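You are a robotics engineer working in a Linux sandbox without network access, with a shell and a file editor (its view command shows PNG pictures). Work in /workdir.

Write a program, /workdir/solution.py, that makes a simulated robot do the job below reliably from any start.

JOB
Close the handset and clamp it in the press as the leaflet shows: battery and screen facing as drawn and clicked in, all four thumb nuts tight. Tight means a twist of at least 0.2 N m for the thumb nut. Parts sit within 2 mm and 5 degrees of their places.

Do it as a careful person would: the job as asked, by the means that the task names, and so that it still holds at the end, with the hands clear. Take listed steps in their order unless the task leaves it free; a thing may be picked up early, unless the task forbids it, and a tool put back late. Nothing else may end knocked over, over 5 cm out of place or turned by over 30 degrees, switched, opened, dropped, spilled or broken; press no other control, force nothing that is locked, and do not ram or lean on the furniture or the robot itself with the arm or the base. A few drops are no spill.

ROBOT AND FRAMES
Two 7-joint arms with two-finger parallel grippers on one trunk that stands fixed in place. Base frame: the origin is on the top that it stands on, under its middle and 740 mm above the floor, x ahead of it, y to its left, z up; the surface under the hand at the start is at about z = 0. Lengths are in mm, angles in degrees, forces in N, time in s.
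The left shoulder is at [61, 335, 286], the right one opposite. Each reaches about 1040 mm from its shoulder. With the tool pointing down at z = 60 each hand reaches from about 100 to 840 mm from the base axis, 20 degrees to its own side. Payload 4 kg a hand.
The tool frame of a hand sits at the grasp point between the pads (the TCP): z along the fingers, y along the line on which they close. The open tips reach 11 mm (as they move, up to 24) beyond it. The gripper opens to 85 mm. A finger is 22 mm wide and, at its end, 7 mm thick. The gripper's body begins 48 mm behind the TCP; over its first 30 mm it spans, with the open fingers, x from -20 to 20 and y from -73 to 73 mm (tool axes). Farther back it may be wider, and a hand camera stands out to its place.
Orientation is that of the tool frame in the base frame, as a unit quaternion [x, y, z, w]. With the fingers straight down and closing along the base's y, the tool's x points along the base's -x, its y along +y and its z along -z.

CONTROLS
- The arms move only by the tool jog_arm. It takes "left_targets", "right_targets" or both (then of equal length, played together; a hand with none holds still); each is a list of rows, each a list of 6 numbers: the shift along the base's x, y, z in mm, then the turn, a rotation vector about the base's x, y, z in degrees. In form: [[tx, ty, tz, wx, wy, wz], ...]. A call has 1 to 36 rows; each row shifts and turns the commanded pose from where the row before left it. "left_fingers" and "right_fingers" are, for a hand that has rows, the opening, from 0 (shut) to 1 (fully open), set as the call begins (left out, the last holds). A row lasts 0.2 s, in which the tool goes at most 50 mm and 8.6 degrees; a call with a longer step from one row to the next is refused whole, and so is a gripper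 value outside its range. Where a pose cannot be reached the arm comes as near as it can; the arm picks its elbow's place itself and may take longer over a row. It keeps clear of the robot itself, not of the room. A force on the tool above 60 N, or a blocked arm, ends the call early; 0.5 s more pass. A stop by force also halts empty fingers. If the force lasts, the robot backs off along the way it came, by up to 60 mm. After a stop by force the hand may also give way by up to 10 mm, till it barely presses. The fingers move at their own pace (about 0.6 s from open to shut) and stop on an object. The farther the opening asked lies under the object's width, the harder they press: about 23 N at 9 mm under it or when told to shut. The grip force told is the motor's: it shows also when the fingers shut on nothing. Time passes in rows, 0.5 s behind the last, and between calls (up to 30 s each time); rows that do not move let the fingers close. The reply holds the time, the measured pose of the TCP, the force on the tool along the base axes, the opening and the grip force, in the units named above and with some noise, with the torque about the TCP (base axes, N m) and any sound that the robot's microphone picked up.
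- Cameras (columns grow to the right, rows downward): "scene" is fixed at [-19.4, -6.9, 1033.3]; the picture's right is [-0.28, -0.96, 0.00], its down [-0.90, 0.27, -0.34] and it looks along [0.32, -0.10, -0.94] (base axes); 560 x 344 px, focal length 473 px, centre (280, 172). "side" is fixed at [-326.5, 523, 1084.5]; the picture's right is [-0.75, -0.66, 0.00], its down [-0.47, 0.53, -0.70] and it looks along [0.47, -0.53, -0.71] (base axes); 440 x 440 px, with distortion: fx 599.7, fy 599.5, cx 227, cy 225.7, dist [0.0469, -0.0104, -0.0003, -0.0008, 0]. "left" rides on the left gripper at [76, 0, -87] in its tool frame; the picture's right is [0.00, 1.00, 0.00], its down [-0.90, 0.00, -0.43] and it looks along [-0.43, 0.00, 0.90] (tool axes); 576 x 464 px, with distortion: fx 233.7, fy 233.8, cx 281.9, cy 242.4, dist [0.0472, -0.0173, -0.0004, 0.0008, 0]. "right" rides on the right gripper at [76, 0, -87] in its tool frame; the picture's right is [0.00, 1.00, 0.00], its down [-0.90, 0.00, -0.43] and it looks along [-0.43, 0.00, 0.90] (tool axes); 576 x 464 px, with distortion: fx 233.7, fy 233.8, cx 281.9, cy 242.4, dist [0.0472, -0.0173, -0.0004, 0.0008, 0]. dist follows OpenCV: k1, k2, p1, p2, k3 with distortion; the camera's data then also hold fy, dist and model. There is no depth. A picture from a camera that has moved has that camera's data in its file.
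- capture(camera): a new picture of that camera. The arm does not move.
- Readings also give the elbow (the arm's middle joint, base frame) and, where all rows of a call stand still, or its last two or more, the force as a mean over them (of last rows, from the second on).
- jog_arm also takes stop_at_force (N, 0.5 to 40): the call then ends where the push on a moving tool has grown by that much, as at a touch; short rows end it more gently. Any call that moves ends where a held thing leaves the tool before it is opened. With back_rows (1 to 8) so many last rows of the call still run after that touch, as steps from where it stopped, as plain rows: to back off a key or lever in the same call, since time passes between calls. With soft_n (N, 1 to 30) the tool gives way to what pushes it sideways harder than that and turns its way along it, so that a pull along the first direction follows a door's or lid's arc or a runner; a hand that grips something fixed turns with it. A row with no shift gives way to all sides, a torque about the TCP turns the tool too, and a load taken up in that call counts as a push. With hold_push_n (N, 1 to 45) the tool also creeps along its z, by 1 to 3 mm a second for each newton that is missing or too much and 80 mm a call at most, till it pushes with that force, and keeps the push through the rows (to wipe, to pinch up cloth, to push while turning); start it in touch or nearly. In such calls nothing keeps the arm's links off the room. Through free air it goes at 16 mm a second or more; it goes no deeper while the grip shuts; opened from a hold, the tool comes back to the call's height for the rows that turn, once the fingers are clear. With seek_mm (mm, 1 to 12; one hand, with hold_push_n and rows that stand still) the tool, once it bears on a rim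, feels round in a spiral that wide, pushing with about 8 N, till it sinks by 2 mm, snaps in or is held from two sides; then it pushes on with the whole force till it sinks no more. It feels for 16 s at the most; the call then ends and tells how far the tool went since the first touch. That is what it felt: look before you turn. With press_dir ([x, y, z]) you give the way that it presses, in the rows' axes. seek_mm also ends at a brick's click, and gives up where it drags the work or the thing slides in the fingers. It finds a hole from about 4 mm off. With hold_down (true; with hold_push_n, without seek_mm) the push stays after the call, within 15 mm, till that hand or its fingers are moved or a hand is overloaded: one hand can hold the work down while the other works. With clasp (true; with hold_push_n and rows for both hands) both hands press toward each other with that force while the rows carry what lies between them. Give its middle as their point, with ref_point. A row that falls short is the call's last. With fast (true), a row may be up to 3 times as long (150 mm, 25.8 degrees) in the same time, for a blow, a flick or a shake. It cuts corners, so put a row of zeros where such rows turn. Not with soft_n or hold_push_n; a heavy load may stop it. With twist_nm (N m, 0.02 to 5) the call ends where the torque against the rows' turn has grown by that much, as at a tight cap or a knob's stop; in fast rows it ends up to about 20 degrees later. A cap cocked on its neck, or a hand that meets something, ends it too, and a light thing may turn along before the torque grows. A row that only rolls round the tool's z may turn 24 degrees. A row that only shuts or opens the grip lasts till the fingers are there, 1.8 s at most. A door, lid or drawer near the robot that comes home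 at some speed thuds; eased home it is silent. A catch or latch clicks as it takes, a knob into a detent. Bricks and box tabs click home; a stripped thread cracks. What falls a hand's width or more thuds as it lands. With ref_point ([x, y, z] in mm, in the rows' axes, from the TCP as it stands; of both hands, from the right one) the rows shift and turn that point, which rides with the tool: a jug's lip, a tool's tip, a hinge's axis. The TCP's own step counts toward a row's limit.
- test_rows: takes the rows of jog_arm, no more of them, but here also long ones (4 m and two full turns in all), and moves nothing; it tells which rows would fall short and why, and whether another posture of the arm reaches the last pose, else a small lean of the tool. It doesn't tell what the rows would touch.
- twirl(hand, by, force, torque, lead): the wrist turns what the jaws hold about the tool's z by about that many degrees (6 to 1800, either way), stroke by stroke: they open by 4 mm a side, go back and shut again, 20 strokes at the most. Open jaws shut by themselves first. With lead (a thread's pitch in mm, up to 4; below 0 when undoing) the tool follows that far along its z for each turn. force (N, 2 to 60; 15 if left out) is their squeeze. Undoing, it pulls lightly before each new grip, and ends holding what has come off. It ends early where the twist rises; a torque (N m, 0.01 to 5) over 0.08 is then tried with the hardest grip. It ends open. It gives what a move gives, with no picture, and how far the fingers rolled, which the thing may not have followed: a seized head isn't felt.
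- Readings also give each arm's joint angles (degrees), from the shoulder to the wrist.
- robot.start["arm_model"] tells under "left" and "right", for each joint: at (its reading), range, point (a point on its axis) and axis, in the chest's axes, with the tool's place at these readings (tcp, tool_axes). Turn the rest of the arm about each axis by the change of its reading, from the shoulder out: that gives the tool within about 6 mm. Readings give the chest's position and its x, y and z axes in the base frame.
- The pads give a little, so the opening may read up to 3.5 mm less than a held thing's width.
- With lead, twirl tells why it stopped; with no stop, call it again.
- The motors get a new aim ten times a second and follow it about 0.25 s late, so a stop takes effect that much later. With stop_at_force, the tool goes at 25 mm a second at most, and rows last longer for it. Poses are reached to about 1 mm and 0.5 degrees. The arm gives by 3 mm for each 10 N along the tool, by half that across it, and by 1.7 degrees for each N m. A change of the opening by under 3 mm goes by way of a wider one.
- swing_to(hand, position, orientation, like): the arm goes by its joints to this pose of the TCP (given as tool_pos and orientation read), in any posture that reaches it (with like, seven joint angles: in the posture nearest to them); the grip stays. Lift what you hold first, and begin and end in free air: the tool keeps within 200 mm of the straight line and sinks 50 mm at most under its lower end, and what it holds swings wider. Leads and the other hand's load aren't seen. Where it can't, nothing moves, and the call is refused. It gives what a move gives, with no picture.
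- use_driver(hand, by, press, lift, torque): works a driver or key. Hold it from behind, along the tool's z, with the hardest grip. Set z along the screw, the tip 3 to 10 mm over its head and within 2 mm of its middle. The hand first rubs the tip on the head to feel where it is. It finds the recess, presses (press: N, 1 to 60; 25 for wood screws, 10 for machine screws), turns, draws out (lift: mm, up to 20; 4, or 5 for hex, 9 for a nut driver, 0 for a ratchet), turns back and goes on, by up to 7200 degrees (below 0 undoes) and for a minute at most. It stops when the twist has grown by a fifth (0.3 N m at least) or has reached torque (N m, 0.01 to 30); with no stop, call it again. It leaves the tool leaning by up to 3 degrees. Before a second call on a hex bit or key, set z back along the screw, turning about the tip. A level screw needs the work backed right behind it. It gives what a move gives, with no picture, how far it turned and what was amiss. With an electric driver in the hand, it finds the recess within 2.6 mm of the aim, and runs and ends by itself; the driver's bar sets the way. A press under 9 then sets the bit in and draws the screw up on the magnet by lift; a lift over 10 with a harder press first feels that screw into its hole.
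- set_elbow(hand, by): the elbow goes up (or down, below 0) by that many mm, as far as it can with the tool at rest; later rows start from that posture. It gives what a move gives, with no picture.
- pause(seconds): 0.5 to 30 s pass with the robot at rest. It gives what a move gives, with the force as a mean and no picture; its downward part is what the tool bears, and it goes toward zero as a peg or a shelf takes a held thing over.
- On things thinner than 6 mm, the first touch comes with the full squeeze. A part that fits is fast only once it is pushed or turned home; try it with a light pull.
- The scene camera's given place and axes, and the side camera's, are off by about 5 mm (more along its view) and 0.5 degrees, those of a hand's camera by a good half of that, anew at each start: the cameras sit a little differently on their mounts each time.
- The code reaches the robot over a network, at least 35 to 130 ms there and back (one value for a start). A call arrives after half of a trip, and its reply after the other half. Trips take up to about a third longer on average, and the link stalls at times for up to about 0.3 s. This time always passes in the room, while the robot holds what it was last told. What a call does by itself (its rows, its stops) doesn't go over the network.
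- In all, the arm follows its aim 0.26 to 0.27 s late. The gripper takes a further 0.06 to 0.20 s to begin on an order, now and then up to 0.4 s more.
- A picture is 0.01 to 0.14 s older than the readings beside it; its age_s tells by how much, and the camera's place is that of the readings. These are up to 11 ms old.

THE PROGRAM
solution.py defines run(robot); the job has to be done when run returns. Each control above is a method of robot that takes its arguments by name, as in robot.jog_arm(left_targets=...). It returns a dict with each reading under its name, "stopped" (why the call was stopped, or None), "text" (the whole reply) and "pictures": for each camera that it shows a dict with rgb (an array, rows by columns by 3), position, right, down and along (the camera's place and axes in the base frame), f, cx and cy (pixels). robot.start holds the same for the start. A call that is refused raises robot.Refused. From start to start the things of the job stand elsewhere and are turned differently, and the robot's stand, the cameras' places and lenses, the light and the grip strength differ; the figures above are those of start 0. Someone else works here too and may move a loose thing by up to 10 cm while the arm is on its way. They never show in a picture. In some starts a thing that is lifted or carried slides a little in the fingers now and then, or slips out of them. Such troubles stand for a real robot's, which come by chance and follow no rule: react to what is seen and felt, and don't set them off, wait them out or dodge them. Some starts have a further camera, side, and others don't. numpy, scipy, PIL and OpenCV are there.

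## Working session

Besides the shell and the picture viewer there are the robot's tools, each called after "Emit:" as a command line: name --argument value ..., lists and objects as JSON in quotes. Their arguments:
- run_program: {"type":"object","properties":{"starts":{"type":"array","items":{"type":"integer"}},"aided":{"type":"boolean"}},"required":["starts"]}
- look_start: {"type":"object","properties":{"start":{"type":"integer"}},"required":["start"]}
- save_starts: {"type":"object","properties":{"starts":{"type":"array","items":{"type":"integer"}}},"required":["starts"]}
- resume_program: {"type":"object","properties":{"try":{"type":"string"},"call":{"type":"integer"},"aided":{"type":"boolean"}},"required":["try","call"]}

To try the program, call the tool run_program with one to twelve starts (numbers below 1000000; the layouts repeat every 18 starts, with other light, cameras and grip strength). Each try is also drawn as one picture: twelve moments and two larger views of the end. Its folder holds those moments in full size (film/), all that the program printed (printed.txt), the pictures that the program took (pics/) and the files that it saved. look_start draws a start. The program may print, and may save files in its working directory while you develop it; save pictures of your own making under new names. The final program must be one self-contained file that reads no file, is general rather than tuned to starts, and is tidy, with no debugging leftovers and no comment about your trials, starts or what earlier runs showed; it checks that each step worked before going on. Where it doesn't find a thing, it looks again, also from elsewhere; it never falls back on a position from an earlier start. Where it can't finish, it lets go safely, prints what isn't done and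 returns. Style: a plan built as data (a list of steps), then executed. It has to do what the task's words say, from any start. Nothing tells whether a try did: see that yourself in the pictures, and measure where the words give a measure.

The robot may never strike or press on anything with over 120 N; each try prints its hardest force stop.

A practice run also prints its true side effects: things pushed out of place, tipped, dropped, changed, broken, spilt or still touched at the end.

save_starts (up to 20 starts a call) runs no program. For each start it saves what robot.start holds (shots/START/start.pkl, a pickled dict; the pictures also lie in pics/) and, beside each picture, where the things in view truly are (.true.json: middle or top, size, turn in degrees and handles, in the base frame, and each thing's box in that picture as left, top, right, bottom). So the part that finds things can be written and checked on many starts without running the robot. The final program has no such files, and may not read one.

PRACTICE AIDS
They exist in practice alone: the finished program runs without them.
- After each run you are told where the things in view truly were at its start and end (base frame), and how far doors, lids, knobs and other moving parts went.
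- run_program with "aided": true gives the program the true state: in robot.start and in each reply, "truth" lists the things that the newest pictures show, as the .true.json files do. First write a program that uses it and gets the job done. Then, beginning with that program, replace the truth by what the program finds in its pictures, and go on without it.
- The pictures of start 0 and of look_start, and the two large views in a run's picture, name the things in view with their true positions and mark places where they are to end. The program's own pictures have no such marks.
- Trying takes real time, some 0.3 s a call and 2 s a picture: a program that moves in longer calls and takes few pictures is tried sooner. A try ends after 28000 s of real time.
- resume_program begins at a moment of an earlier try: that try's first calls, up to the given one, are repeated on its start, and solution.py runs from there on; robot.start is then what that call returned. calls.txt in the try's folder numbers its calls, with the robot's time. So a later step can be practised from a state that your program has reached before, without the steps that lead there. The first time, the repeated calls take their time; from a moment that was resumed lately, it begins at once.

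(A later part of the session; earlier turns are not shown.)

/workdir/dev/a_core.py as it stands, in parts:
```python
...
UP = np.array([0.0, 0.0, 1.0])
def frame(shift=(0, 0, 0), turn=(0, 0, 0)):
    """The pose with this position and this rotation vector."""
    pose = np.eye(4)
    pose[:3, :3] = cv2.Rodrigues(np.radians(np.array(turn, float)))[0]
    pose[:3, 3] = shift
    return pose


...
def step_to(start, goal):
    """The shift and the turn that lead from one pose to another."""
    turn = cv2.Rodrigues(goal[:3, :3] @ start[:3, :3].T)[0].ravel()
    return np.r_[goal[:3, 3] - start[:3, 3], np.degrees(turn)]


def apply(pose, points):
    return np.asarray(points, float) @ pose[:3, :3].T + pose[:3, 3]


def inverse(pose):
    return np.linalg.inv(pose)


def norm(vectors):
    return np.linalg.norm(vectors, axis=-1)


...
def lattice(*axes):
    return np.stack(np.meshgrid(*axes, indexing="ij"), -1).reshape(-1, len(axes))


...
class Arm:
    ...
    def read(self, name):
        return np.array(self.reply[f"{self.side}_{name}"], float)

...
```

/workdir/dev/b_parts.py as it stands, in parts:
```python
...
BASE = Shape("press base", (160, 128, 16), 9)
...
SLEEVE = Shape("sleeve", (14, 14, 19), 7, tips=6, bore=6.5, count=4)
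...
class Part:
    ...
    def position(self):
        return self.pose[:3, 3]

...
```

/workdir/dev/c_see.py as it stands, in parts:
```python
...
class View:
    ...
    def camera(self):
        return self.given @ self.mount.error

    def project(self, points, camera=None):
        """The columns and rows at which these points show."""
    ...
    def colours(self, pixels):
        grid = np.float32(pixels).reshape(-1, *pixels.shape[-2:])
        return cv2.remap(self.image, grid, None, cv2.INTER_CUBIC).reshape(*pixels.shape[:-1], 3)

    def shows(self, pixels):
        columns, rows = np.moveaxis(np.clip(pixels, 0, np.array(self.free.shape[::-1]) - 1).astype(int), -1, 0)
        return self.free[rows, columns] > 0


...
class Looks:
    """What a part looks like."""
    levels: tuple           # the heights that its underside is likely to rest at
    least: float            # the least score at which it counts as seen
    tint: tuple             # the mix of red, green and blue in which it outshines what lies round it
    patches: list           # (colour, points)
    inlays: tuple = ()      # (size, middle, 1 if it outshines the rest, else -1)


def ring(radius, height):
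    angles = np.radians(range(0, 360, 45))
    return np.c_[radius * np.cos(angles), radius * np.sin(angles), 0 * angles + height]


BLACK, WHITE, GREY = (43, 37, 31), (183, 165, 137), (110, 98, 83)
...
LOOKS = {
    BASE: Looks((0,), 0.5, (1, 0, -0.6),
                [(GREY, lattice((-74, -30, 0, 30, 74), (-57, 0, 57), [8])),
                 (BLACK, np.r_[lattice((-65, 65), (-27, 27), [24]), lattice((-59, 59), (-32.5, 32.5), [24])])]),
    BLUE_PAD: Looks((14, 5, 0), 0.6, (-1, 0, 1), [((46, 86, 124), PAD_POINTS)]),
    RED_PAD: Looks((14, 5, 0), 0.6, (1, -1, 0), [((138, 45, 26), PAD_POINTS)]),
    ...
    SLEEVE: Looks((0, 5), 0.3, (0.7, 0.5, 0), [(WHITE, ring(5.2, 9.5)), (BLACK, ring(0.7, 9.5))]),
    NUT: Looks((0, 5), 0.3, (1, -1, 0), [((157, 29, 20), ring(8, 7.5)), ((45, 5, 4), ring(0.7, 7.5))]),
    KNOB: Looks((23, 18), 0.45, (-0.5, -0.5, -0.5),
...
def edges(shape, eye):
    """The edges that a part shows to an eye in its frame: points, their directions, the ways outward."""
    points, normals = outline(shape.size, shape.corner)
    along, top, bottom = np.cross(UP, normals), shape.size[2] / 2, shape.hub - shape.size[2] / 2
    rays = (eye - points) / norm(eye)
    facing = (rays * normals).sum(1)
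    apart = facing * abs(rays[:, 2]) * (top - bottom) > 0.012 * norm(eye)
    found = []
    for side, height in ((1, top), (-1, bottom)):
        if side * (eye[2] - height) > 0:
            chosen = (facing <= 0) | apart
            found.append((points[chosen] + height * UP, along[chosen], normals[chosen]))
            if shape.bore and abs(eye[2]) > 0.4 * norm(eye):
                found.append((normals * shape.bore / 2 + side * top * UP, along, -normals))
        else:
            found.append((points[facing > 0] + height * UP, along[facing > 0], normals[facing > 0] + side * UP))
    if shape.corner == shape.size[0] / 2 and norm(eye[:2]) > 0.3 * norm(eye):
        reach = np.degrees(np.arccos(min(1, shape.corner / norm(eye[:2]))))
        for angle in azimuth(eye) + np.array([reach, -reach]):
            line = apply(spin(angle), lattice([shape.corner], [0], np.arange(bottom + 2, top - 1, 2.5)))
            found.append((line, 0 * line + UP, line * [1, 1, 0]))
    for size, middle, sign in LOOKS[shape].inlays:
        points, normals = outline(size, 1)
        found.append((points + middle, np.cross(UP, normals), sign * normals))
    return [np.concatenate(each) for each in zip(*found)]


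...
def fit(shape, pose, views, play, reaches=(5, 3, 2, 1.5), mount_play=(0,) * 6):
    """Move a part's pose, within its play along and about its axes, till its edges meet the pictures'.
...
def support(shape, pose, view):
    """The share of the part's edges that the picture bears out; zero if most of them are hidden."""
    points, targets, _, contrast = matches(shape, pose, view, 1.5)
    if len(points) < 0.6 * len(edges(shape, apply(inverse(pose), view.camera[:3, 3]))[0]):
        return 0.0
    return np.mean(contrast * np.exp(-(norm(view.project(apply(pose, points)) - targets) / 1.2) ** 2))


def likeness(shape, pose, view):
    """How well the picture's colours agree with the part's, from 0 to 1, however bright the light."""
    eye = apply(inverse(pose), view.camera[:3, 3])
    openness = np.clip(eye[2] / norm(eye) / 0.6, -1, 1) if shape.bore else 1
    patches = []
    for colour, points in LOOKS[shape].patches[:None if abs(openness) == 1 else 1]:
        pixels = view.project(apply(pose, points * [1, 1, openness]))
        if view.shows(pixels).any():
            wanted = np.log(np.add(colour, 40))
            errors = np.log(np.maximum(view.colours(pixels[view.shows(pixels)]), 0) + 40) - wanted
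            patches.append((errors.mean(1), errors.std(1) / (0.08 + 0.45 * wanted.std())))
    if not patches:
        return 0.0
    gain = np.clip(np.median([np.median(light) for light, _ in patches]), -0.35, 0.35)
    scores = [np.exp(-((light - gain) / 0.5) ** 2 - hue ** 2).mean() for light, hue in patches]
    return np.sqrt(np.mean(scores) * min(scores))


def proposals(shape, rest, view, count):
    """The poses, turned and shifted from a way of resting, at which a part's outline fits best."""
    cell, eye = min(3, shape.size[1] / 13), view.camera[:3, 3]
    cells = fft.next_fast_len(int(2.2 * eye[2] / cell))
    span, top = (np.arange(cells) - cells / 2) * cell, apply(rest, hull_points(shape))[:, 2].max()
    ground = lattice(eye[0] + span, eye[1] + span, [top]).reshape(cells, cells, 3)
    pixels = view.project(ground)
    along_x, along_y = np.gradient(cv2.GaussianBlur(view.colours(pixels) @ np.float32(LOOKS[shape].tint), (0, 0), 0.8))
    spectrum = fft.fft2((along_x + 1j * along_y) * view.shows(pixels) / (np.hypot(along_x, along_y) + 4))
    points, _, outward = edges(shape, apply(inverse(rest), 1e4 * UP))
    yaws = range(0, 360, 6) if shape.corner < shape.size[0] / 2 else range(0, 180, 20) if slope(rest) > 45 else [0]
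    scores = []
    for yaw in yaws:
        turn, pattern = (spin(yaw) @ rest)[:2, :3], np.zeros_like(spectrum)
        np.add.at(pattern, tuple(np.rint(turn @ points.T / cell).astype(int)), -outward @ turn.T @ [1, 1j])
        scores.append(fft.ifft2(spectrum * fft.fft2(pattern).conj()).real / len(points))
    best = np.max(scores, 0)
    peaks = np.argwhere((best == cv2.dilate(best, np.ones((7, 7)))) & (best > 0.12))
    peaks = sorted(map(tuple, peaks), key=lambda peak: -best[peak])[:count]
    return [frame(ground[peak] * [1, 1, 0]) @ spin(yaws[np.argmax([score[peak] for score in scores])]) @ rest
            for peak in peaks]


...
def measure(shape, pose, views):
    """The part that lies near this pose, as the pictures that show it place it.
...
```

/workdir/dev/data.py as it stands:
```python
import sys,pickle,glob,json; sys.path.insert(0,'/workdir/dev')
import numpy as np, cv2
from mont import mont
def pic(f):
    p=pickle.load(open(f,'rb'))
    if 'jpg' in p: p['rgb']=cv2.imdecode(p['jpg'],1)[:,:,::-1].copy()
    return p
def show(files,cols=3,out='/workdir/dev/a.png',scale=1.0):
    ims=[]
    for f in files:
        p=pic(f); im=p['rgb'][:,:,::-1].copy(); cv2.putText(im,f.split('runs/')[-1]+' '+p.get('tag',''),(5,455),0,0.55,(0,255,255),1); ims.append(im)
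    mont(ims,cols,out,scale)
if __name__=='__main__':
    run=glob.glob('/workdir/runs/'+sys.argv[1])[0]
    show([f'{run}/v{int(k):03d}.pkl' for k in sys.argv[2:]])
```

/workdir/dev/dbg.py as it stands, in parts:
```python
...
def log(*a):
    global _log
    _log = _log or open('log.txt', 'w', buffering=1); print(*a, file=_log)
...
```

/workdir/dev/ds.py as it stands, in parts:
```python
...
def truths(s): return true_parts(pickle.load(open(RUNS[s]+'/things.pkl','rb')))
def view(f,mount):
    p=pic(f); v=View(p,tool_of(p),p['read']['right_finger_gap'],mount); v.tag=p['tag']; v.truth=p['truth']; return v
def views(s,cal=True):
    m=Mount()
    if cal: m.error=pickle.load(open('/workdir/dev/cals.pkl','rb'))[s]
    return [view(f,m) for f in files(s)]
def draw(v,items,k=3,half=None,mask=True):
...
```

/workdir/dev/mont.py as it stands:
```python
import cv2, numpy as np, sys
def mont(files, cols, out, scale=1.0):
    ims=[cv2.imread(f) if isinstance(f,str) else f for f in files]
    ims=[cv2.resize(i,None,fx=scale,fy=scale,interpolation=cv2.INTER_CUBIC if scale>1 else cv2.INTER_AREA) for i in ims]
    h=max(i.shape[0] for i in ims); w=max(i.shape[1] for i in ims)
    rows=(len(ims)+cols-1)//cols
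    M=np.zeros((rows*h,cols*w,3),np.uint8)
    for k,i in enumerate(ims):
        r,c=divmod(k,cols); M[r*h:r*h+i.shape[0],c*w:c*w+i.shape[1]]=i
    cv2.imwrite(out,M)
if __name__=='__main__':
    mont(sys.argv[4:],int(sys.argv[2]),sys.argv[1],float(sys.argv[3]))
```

```bash
cd /workdir/dev; python - <<'E'
s=open('/workdir/dev/c_see.py').read()
s=s.replace('''            found.append((points[facing > 0] + height * UP, along[facing > 0], normals[facing > 0] + side * UP))''','''            chosen = (facing > 0) & ((facing < 0.35) | bool(shape.bore))    # more aslant, what it rests on shows
            found.append((points[chosen] + height * UP, along[chosen], normals[chosen] + side * UP))''')
open('/workdir/dev/c_see.py','w').write(s)
E
cat > p12.py <<'E'
from ds import *
rows=[]
for s in range(18):
    V=views(s)[:9]; P=truths(s)
    for p in P:
        if p.shape is not SLEEVE: continue
        m=measure(SLEEVE,p.pose,V)
        U=[v for v in V if norm(v.camera[:2,3]-p.position[:2])<1.3*v.camera[2,3] and support(p.shape,m.pose,v)>0]
        sc=[(support(p.shape,m.pose,v),likeness(p.shape,m.pose,v),min([norm(q[:2,3]-p.position[:2]) for q in proposals(SLEEVE,frame((0,0,9.5)),v,16)]+[99])) for v in U]
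        if m.score<0.42 or p.tilt or min(x[2] for x in sc)>4: rows.append((m.score,s,p.position,sc,[draw(v,[(p.shape,m.pose)],8,110,False) for v in U]))
ims=[]
for r in sorted(rows,key=lambda r:r[0])[:9]:
    print(r[:3],np.array(r[3]).T.round(2).tolist()); ims+=(r[4]+[r[4][0]*0]*8)[:8]
mont(ims,8,'a.png')
E
python p12.py
```

```text
(np.float64(0.1491377610297819), 14, array([ 106. , -206. ,    9.5])) [[0.8, 0.9, 0.79, 0.83], [0.17, 0.18, 0.07, 0.16], [1.19, 1.24, 1.38, 0.96]]
(np.float64(0.18105708802217882), 11, array([ 108. , -168. ,    9.5])) [[0.71, 0.74, 0.66, 0.7], [0.23, 0.1, 0.29, 0.15], [1.18, 0.53, 1.92, 1.45]]
(np.float64(0.24001093448596172), 14, array([  98. , -138. ,    9.5])) [[0.73, 0.79, 0.72, 0.81], [0.25, 0.25, 0.12, 0.35], [2.16, 0.62, 1.69, 1.85]]
(np.float64(0.2518986855949015), 14, array([ 204. , -389. ,   14.5])) [[0.86, 0.81, 0.91, 0.81, 0.86], [0.16, 0.17, 0.27, 0.22, 0.3], [5.23, 4.89, 5.97, 5.17, 7.73]]
(np.float64(0.2655101176819156), 7, array([ 392. , -683. ,   14.5])) [[0.75], [0.44], [3.87]]
(np.float64(0.26830865668764153), 9, array([  21. , -255. ,    9.5])) [[0.72, 0.78], [0.37, 0.35], [99.0, 2.51]]
(np.float64(0.28388100250397624), 12, array([ 225. , -279. ,   14.5])) [[0.59, 0.41, 0.81, 0.62, 0.53, 0.73], [0.59, 0.39, 0.18, 0.36, 0.33, 0.31], [5.15, 7.32, 3.61, 3.41, 99.0, 6.96]]
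(np.float64(0.28825932721094305), 8, array([  98. , -241. ,    9.5])) [[0.76, 0.91], [0.39, 0.31], [0.28, 0.49]]
(np.float64(0.3399196932532757), 1, array([   3. , -433. ,    9.5])) [[0.74, 0.74], [0.42, 0.5], [77.72, 0.64]]
```

View /workdir/dev/a.png

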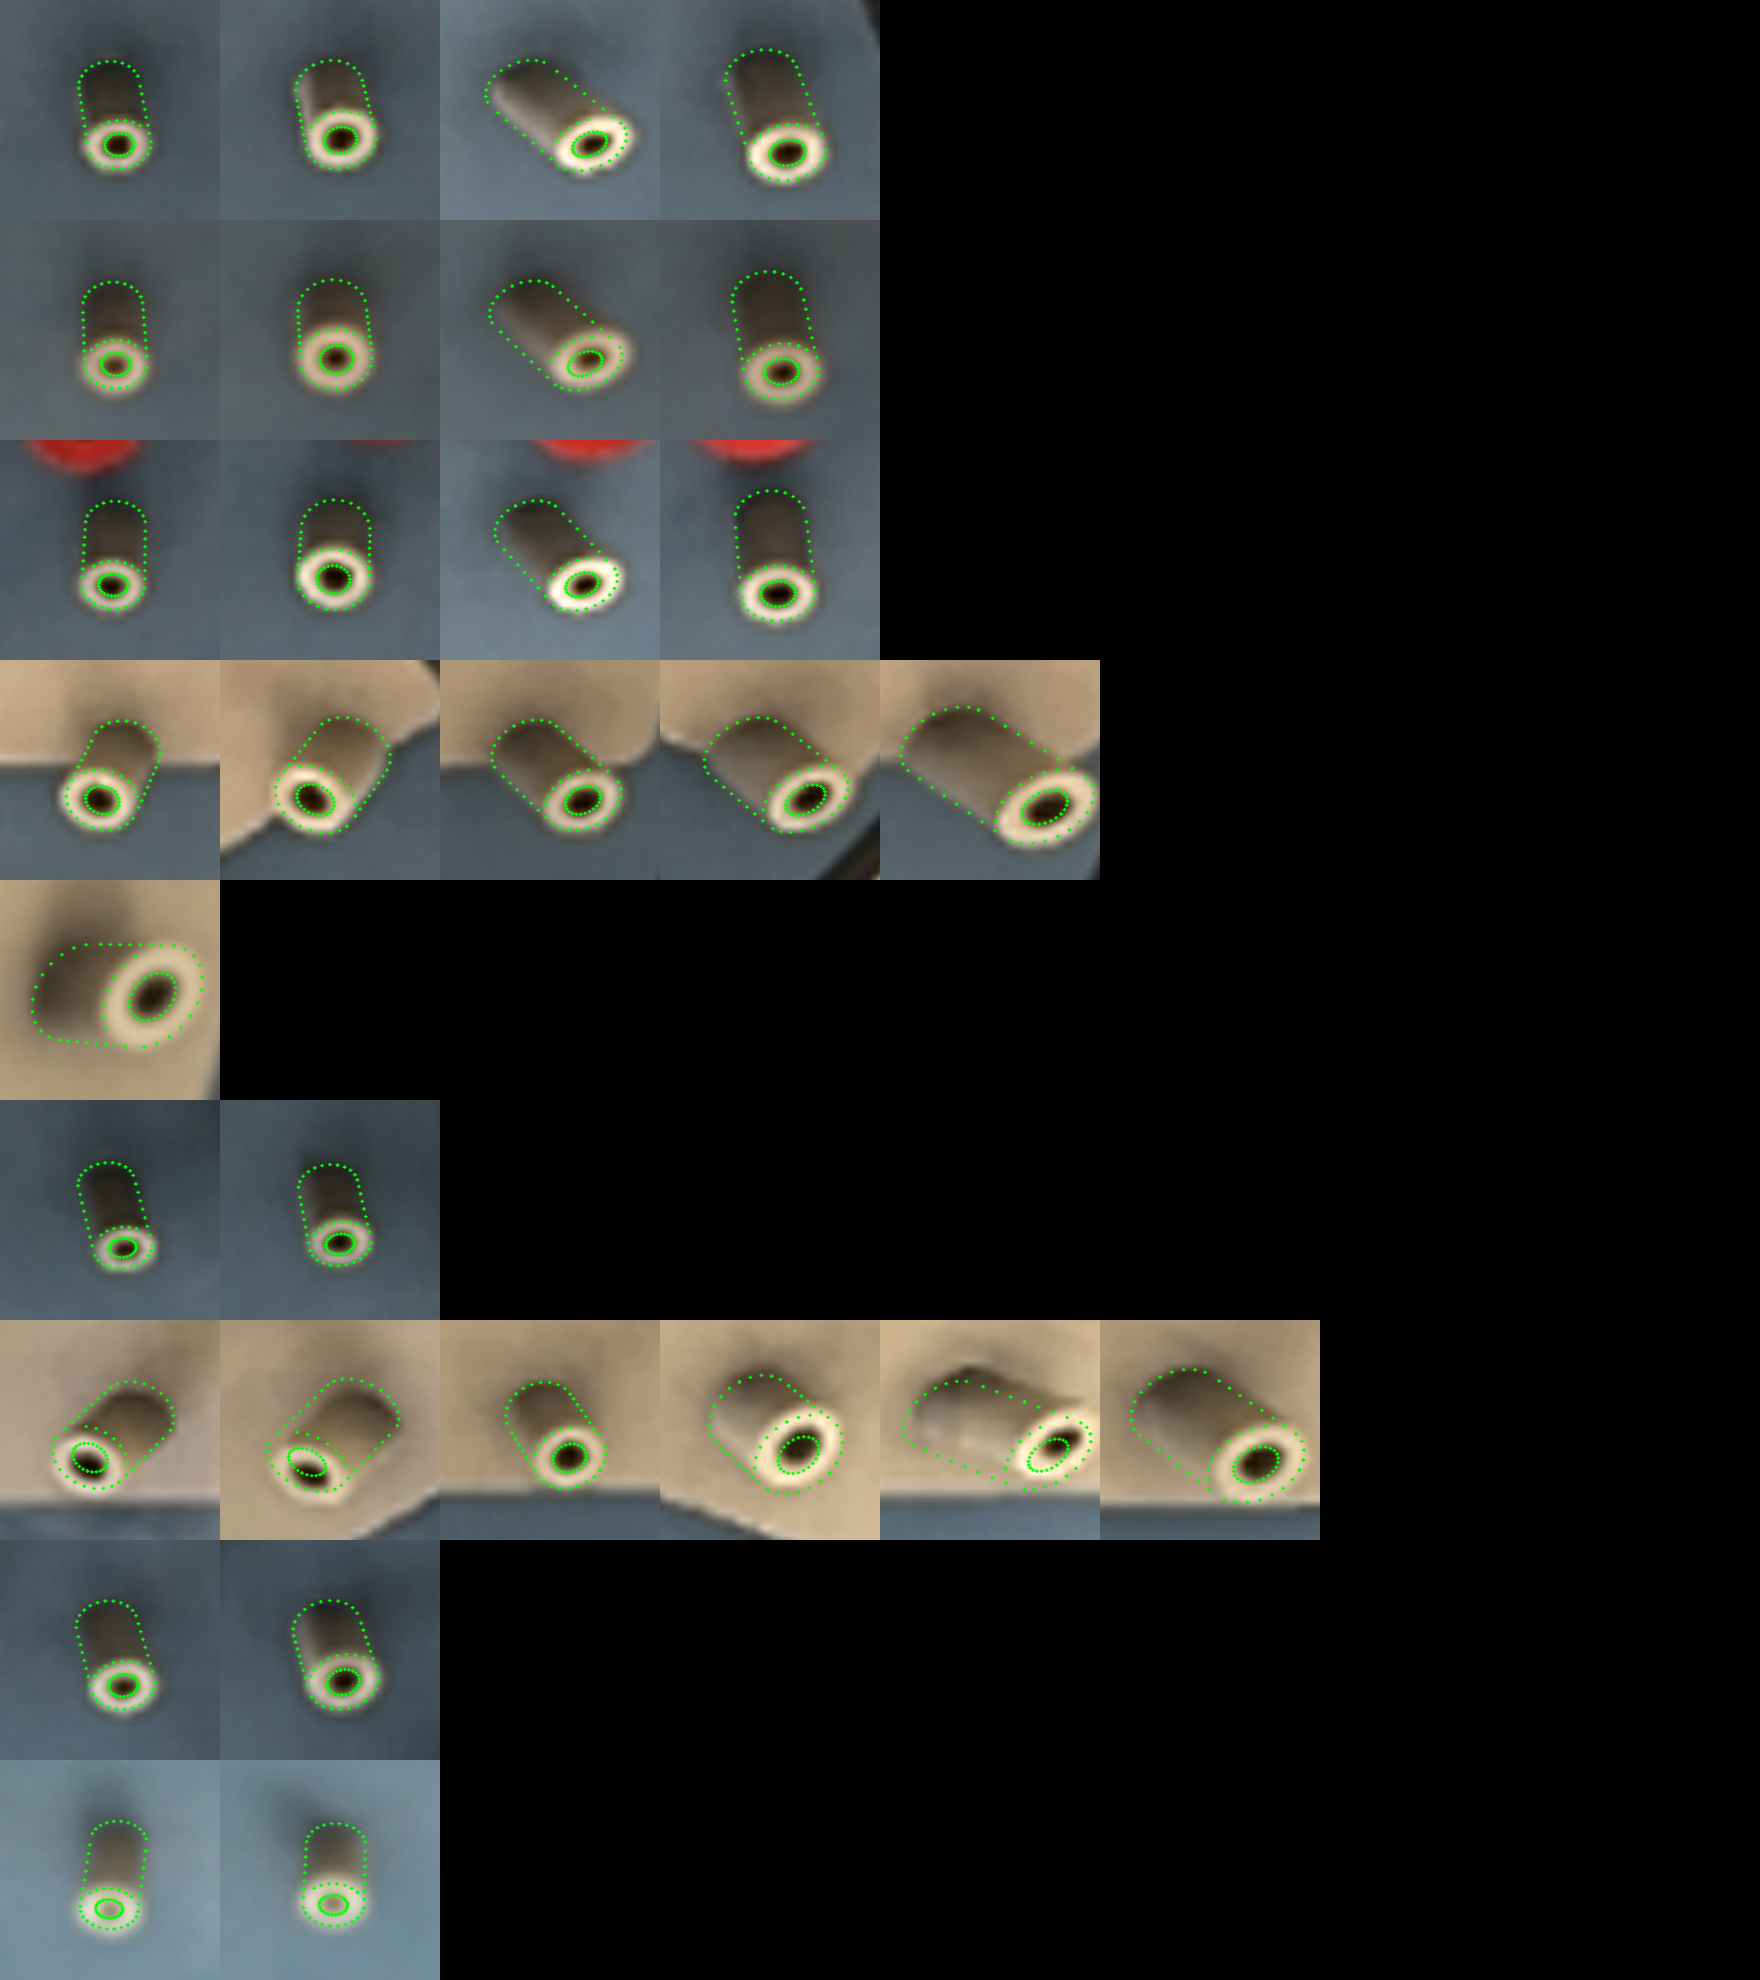

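```bash
cd /workdir/dev; python - <<'E'
s=open('/workdir/dev/c_see.py').read()
a=s.index('def likeness('); b=s.index('def proposals(')
s=s[:a]+'''def likeness(shape, pose, view):
    """How well the picture's colours agree with the part's, from 0 to 1, however bright the light."""
    eye = apply(inverse(pose), view.camera[:3, 3])
    openness = np.clip(eye[2] / norm(eye) / 0.6, -1, 1) if shape.bore else 1
    gain, scores = None, []
    for colour, points in LOOKS[shape].patches[:None if abs(openness) == 1 else 1]:
        pixels = view.project(apply(pose, points * [1, 1, openness]))
        if view.shows(pixels).any():
            wanted = np.log(np.add(colour, 40))
            errors = np.log(np.maximum(view.colours(pixels[view.shows(pixels)]), 0) + 40) - wanted
            light, hue = errors.mean(1), errors.std(1) / (0.08 + 0.45 * wanted.std())
            gain = np.clip(np.median(light), -0.35, 0.35) if gain is None else gain
            if colour is DARK:
                light, hue = np.maximum(light, gain), hue / 4
            scores.append(np.exp(-((light - gain) / 0.55) ** 2 - hue ** 2).mean())
    return np.sqrt(np.mean(scores) * min(scores)) if scores else 0.0


'''+s[b:]
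s=s.replace('BLACK','DARK').replace('((45, 5, 4), ring(0.7, 7.5))','(DARK, ring(0.7, 7.5))')
s=s.replace('''[(DARK, lattice((-35, -5, 25), (-18, 0), [0])),
                    ((126, 111, 91), lattice((-25, 2, 30), [18.5], [2.6])),''','''[((126, 111, 91), lattice((-25, 2, 30), [18.5], [2.6])),
                    (DARK, lattice((-35, -5, 25), (-18, 0), [0])),''')
s=s.replace('''[(DARK, lattice((-36, -14, -2, 26), (-11, 0, 11), [2])),
                    ((165, 108, 20), lattice([36], (-11, 0, 11), [2])),''','''[((165, 108, 20), lattice([36], (-11, 0, 11), [2])),
                    (DARK, lattice((-36, -14, -2, 26), (-11, 0, 11), [2])),''')
s=s.replace('''[(DARK, lattice((-38, 0, 38), (-19, 0, 19), [2])),
                   (WHITE, lattice((-49, 49, 58), (-10, 10), [2])),''','''[(WHITE, lattice((-49, 49, 58), (-10, 10), [2])),
                   (DARK, lattice((-38, 0, 38), (-19, 0, 19), [2])),''')
s=s.replace("[(DARK, np.r_[ring(5, 8), ring(11, 8)]), ((125, 116, 95), ring(40, -18))]","[((125, 116, 95), ring(40, -18)), (DARK, np.r_[ring(5, 8), ring(11, 8)])]")
s=s.replace("    patches: list           # (colour, points)","    patches: list           # (colour, points); the first one sets the brightness")
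open('/workdir/dev/c_see.py','w').write(s)
E
cat > p13.py <<'E'
from ds import *
V=views(12)
for v in V:
    T=[t for t in v.truth if t['name']=='stop sleeve' and abs(t['centre'][0]-225)<15]
    if T:
        p=frame((225,-279,14.5)); q=fit(SLEEVE,p,[v],(3,3,0,0,0,0)); print(v.tag,T[0]['centre'],T[0]['tilt'],v.camera[:3,3],step_to(p,q)[:2],support(SLEEVE,q,v))
E
python p13.py; OMP_NUM_THREADS=1 OPENBLAS_NUM_THREADS=1 python p11.py
```

```text
survey [225.0, -279.0, 15.0] 0 [ 408.95 -488.66  346.46] [-1.6  -0.37] 0.9124423707493505
survey [225.0, -279.0, 15.0] 0 [ 281.23 -606.17  328.06] [-1.95  0.81] 0.8514485638978044
survey [225.0, -279.0, 15.0] 0 [ 413.38 -147.22  348.64] [ 0.65 -1.25] 0.8239891718327244
survey [225.0, -279.0, 15.0] 0 [284.13 -74.   329.66] [ 1.87 -0.46] 0.8897443419357286
survey [225.0, -279.0, 15.0] 0 [369.86 131.33 346.14] [ 2.93 -2.2 ] 0.8467295994149665
cal [225.0, -279.0, 15.0] 0 [378.32 -53.82 284.86] [ 0.8  -1.89] 0.7815477802346731
cal [225.0, -279.0, 15.0] 0 [342.44 -19.73 194.95] [0. 0.] 0.0
cal [225.0, -279.0, 15.0] 0 [378.91 -53.61 195.03] [ 0.07 -2.95] 0.9052163931359576
cal [225.0, -279.0, 15.0] 0 [359.17 -83.82 195.76] [0. 0.] 0.0
hover blue pad [225.0, -279.0, 15.0] 0 [310.6   81.22 177.84] [0. 0.] 0.0
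hover open handset [225.0, -279.0, 15.0] 0 [455.5   69.84 176.64] [0. 0.] 0.0
hover battery [225.0, -279.0, 15.0] 0 [395.69 237.81 181.25] [0. 0.] 0.0
hover screen [225.0, -279.0, 15.0] 0 [314.51 167.65 177.33] [0. 0.] 0.0
hover red pad [225.0, -279.0, 15.0] 0 [466.97 163.71 177.35] [0. 0.] 0.0
hover sleeve [225.0, -279.0, 15.0] 0 [ 294.71 -545.06   73.08] [-0.88 -1.57] 0.8323325108524654
hover sleeve [225.0, -279.0, 15.0] 0 [ 334.75 -243.34  154.56] [-0.66 -0.29] 0.8427822395954999
hover sleeve [225.0, -279.0, 15.0] 0 [544.44 -12.22 171.25] [0. 0.] 0.0
hover sleeve [225.0, -279.0, 15.0] 0 [ 378.58 -151.18  179.03] [-0.3 -1.2] 0.0
hover clear plate [225.0, -279.0, 15.0] 0 [ 500.6  -297.03  193.34] [-3.36 -0.9 ] 0.0
hover thumb nut [225.0, -279.0, 15.0] 0 [155.99 -11.65 163.72] [0. 0.] 0.0
hover thumb nut [225.0, -279.0, 15.0] 0 [ 373.49 -313.22  164.7 ] [0. 0.] 0.0
hover thumb nut [225.0, -279.0, 15.0] 0 [ 299.9  -109.81  171.53] [0. 0.] 0.0
hover thumb nut [225.0, -279.0, 15.0] 0 [115.13 -95.75  97.9 ] [ 1.77 -1.39] 0.649742098785881
time 10.786504361364576
press base 18 survey [0.54 0.01 0.   0.1 ] [0.82 0.63 0.   0.16] hover [ 0.55 -0.    0.    0.1 ] [0.83 0.64 0.   0.17] minscore [0.6  0.63 0.68] []
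blue pad 18 survey [-0.34  0.12  0.    0.06] [0.64 0.64 0.   0.35] hover [-0.18 -0.08  0.    0.06] [0.46 0.53 0.   0.34] minscore [0.84 0.9  0.9 ] [0.86 0.87 0.89 0.89]
open handset 18 survey [-0.17 -0.01  0.    0.09] [0.61 0.5  0.   0.35] hover [-0.15  0.09  0.    0.07] [0.43 0.5  0.   0.34] minscore [0.57 0.6  0.62] [0.74 0.83 0.83 0.83]
    ODD 5 battery [292.18 239.29   7.  ] [-2.82  3.29 -9.  ] score 0.68 n1 tilt 0/0/0 hover 0.72
    ODD 8 battery [335.07 256.07   7.  ] [-0.93  4.07 -9.  ] score 0.66 n1 tilt 0/0/0 hover 0.74
    ODD 9 battery [269.09 238.14   2.  ] [ -5.91   3.14 -14.  ] score 0.58 n1 tilt 0/0/0 hover 0.70
    ODD 10 battery [351.82 233.94   7.  ] [-1.18  3.94 -9.  ] score 0.63 n1 tilt 0/0/0 hover 0.70
    ODD 12 battery [313.17 246.16   7.  ] [-1.83  3.16 -9.  ] score 0.67 n1 tilt 0/0/0 hover 0.69
    ODD 13 battery [300.15 232.58   7.  ] [-2.85  2.58 -9.  ] score 0.63 n1 tilt 0/0/0 hover 0.71
battery 12 survey [0.42 0.4  0.   0.22] [0.72 0.6  0.   0.43] hover [ 0.21 -0.01  0.    0.04] [0.38 0.64 0.   0.28] minscore [0.62 0.64 0.64] [0.62 0.66 0.68 0.69]
screen 18 survey [-0.29 -0.07  0.    0.02] [0.74 0.77 0.   0.34] hover [-0.09 -0.1   0.    0.07] [0.54 0.51 0.   0.34] minscore [0.74 0.78 0.79] [0.81 0.82 0.83 0.84]
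red pad 18 survey [-0.24  0.26  0.    0.06] [1.01 0.58 0.   0.34] hover [-0.31  0.05  0.    0.08] [0.53 0.45 0.   0.34] minscore [0.78 0.78 0.78] [0.85 0.85 0.88 0.88]
clear plate 18 survey [0.44 0.12 0.09 0.1 ] [0.76 0.5  0.36 0.36] hover [0.32 0.16 0.06 0.11] [0.68 0.36 0.23 0.36] minscore [0.53 0.62 0.62] [0.74 0.74 0.76 0.76]
    ODD 1 thumb nut [ 365.1  -465.26    7.5 ] [ 1.1  -0.26 -0.5 ] score 0.49 n3 tilt 4/0/0 hover 0.55
    ODD 3 thumb nut [ 264.33 -414.09    9.65] [-0.67 -0.09 -0.35] score 0.80 n3 tilt 37/30/33 hover 0.86
    ODD 11 thumb nut [ 202.33 -411.77    9.91] [ 0.33  0.23 -0.09] score 0.59 n5 tilt 26/22/24 hover 0.89
    ODD 17 thumb nut [ 196.49 -187.45    9.49] [-0.51  0.55 -0.51] score 0.72 n6 tilt 24/23/23 hover 0.79
thumb nut 68 survey [-0.06 -0.25  0.    0.  ] [0.71 0.81 0.   0.  ] hover [0. 0. 0. 0.] [0.47 0.49 0.   0.  ] minscore [0.3  0.32 0.34] [0.01 0.49 0.55 0.56]
    ODD 0 sleeve [ 193.48 -282.61    8.03] [-0.52  0.39  1.03] score 0.61 n5 tilt 90/89/89 hover 0.27
    ODD 1 sleeve [ 302.72 -497.53    1.37] [ 81.72 -94.53 -13.13] score 0.55 n3 tilt 0/89/89 hover -1.00
    ODD 7 sleeve [ 391.81 -686.52    9.5 ] [-0.19 -3.52 -5.  ] score 0.57 n1 tilt 0/0/0 hover 0.73
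    ODD 12 sleeve [ 300.63 -367.93    8.74] [2.63 0.07 1.74] score 0.60 n5 tilt 90/83/83 hover 0.05
sleeve 68 survey [-0.27 -0.25  0.    0.  ] [0.82 0.77 0.   0.  ] hover [-0.35 -0.08  0.04  0.  ] [0.55 0.55 0.23 0.  ] minscore [0.42 0.44 0.54] [0.02 0.59 0.62 0.63]
```

```bash
cd /workdir/dev; cat > p1.py <<'E'
from ds import *
cals={}; D=[]
for s in range(18):
    V=views(s,False); b=[p for p in truths(s) if p.shape is BASE][0]; t=time.time()
    pose=fit(BASE,b.pose@frame((3,-2,0),(0,0,1)),V[5:6],(10,10,0,0,0,5),(8,5,3))
    pose=fit(BASE,pose,V[5:9],(10,10,0,0,0,5),(12,8,5,3),(4,4,6,.5,.5,.5))
    U=[v for v in V[:9] if support(BASE,pose,v)>0]
    pose=fit(BASE,pose,U,(10,10,0,0,0,5),(5,3,2,1.5,1.5),(4,4,6,.5,.5,.5))
    cals[s]=V[0].mount.error
    S=np.array([step_to(pose,fit(BASE,pose,[v],(10,10,0,0,0,5),(2,1.5,1.5)))[[0,1,5]] for v in V if support(BASE,pose,v)>0.3])
    print(s,step_to(b.pose,pose)[[0,1,5]],step_to(np.eye(4),cals[s]),len(U),len(S),np.sqrt((S**2).mean(0)))
pickle.dump(cals,open('cals.pkl','wb'))
E
python p1.py;  OMP_NUM_THREADS=1 OPENBLAS_NUM_THREADS=1 python p11.py
```

```text
0 [-0.26  0.26  0.13] [-0.2   1.52 -3.89 -0.11  0.1  -0.22] 6 8 [0.18 0.17 0.05]
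1 [ 0.67 -0.31 -0.06] [ 1.3  -0.23  3.98 -0.13 -0.12  0.01] 8 8 [0.45 0.2  0.07]
2 [ 0.11 -0.24 -0.04] [-0.17 -1.45 -1.12  0.25  0.36  0.44] 6 10 [0.5  0.4  0.09]
3 [ 0.2  -0.26  0.04] [ 1.35  1.56  0.95 -0.23 -0.34  0.18] 6 9 [0.28 0.44 0.1 ]
4 [ 0.29 -0.05  0.02] [ 1.2   0.95 -2.06 -0.33  0.03  0.07] 6 7 [0.34 0.21 0.05]
5 [0.76 0.46 0.08] [ 0.82 -0.18  4.36 -0.05 -0.04 -0.1 ] 7 9 [0.44 0.42 0.08]
6 [ 0.07 -0.19 -0.02] [-0.67  2.95  0.96 -0.05  0.37  0.15] 7 8 [0.26 0.3  0.09]
7 [ 0.23  0.51 -0.02] [-1.06  3.9   0.69 -0.19 -0.12 -0.11] 7 7 [0.09 0.24 0.06]
8 [0.79 0.31 0.01] [ 1.94 -0.18  0.55 -0.08 -0.33  0.03] 6 7 [0.09 0.31 0.1 ]
9 [-0.11 -0.55 -0.03] [ 1.18  4.53 -2.71 -0.29 -0.09  0.48] 6 6 [0.33 0.46 0.28]
10 [0.6  0.57 0.1 ] [ 0.27 -0.94 -2.36 -0.11  0.09  0.28] 6 9 [0.24 0.36 0.1 ]
11 [0.69 0.27 0.02] [ 1.37  2.62 -5.6  -0.19 -0.13  0.13] 6 10 [0.66 0.25 0.1 ]
12 [ 0.25  0.28 -0.13] [-1.42  0.81 -9.33 -0.35 -0.24  0.49] 6 6 [0.13 0.22 0.04]
13 [-0.29  0.15 -0.02] [ 1.7  -0.35  2.52 -0.18 -0.18 -0.02] 6 9 [0.33 0.49 0.11]
14 [-0.24  0.41  0.06] [ 1.87  1.75 -1.32 -0.12  0.22 -0.01] 6 7 [0.13 0.25 0.09]
15 [-0.13  0.6   0.04] [-1.54 -1.04 -3.33 -0.17 -0.12 -0.03] 7 7 [0.06 0.13 0.05]
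16 [ 0.12 -0.44 -0.  ] [ 1.33 -0.2  -1.45  0.14 -0.29 -0.12] 7 7 [0.08 0.23 0.03]
17 [0.44 0.57 0.  ] [-0.37  4.11 -1.11 -0.2   0.3   0.05] 6 6 [0.1  0.1  0.05]
time 10.686729855007595
press base 18 survey [0.26 0.17 0.   0.02] [0.36 0.35 0.   0.08] hover [0.25 0.17 0.   0.02] [0.36 0.35 0.   0.07] minscore [0.66 0.67 0.76] []
blue pad 18 survey [-0.11  0.32  0.   -0.06] [0.36 0.54 0.   0.24] hover [-0.15 -0.02  0.   -0.04] [0.46 0.51 0.   0.24] minscore [0.88 0.91 0.91] [0.87 0.87 0.89 0.89]
open handset 18 survey [ 0.02 -0.01  0.    0.  ] [0.36 0.42 0.   0.3 ] hover [-0.13  0.14  0.   -0.02] [0.43 0.45 0.   0.24] minscore [0.59 0.61 0.63] [0.74 0.83 0.83 0.83]
    ODD 2 battery [353.37 181.11  14.14] [ 0.37  1.11 -1.86] score 0.74 n2 tilt 0/3/0 hover 0.70
    ODD 5 battery [291.91 239.43   7.  ] [-3.09  3.43 -9.  ] score 0.67 n1 tilt 0/0/0 hover 0.72
    ODD 8 battery [335.31 256.12   7.  ] [-0.69  4.12 -9.  ] score 0.66 n1 tilt 0/0/0 hover 0.74
    ODD 10 battery [352.11 233.71   7.  ] [-0.89  3.71 -9.  ] score 0.64 n1 tilt 0/0/0 hover 0.70
    ODD 12 battery [313.64 246.57   7.  ] [-1.36  3.57 -9.  ] score 0.66 n1 tilt 0/0/0 hover 0.69
    ODD 13 battery [300.25 232.95   7.  ] [-2.75  2.95 -9.  ] score 0.63 n1 tilt 0/0/0 hover 0.70
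battery 12 survey [0.56 0.29 0.   0.12] [0.55 0.66 0.   0.33] hover [ 0.23 -0.05  0.    0.04] [0.36 0.56 0.   0.29] minscore [0.65 0.69 0.72] [0.62 0.66 0.68 0.69]
screen 18 survey [-0.03  0.23  0.   -0.09] [0.46 0.5  0.   0.23] hover [-0.06 -0.05  0.   -0.03] [0.54 0.48 0.   0.25] minscore [0.77 0.77 0.79] [0.81 0.82 0.83 0.84]
    ODD 2 red pad [427.02 105.19  15.73] [ 0.02  0.19 -0.77] score 0.97 n2 tilt 0/2/0 hover 0.87
red pad 17 survey [ 0.1   0.24  0.   -0.05] [0.55 0.43 0.   0.24] hover [-0.29  0.08  0.   -0.02] [0.54 0.4  0.   0.25] minscore [0.78 0.78 0.78] [0.85 0.88 0.89 0.9 ]
clear plate 18 survey [0.3  0.15 0.13 0.  ] [0.38 0.49 0.37 0.24] hover [0.32 0.21 0.06 0.01] [0.68 0.27 0.26 0.24] minscore [0.53 0.63 0.72] [0.74 0.75 0.76 0.76]
    ODD 1 thumb nut [ 364.76 -466.01    7.5 ] [ 0.76 -1.01 -0.5 ] score 0.47 n3 tilt 4/0/0 hover 0.54
    ODD 3 thumb nut [ 264.9  -413.45    9.99] [-0.1   0.55 -0.01] score 0.82 n5 tilt 37/34/36 hover 0.89
    ODD 11 thumb nut [ 202.36 -411.62   10.25] [0.36 0.38 0.25] score 0.64 n5 tilt 26/22/25 hover 0.90
    ODD 12 thumb nut [  79.82 -247.34   12.5 ] [2.82 2.66 5.  ] score 0.40 n2 tilt 0/0/0 hover 0.15
    ODD 17 thumb nut [ 196.26 -187.92    9.14] [-0.74  0.08 -0.86] score 0.73 n7 tilt 24/23/22 hover 0.79
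thumb nut 67 survey [-0.12 -0.08  0.    0.  ] [0.62 0.49 0.   0.  ] hover [-0.03  0.03  0.    0.  ] [0.49 0.48 0.   0.  ] minscore [0.31 0.32 0.35] [0.01 0.49 0.54 0.57]
    ODD 0 sleeve [ 193.4  -282.8     8.09] [-0.6   0.2   1.09] score 0.72 n5 tilt 90/86/86 hover 0.23
    ODD 1 sleeve [ 268.06 -498.17    2.1 ] [ 47.06 -95.17 -12.4 ] score 0.55 n4 tilt 0/89/89 hover -1.00
    ODD 7 sleeve [ 391.95 -685.87    9.5 ] [-0.05 -2.87 -5.  ] score 0.57 n1 tilt 0/0/0 hover 0.74
    ODD 9 sleeve [ 431.9  -138.56   15.83] [-0.1  -0.56  1.33] score 0.87 n3 tilt 0/1/1 hover 0.79
    ODD 12 sleeve [  92.28 -370.25    9.5 ] [-132.72  -91.25   -5.  ] score 0.33 n1 tilt 0/0/0 hover -1.00
sleeve 67 survey [-0.38 -0.12  0.    0.  ] [0.66 0.5  0.   0.  ] hover [-0.39 -0.05  0.02  0.  ] [0.52 0.55 0.15 0.  ] minscore [0.38 0.44 0.51] [0.02 0.59 0.62 0.63]
```

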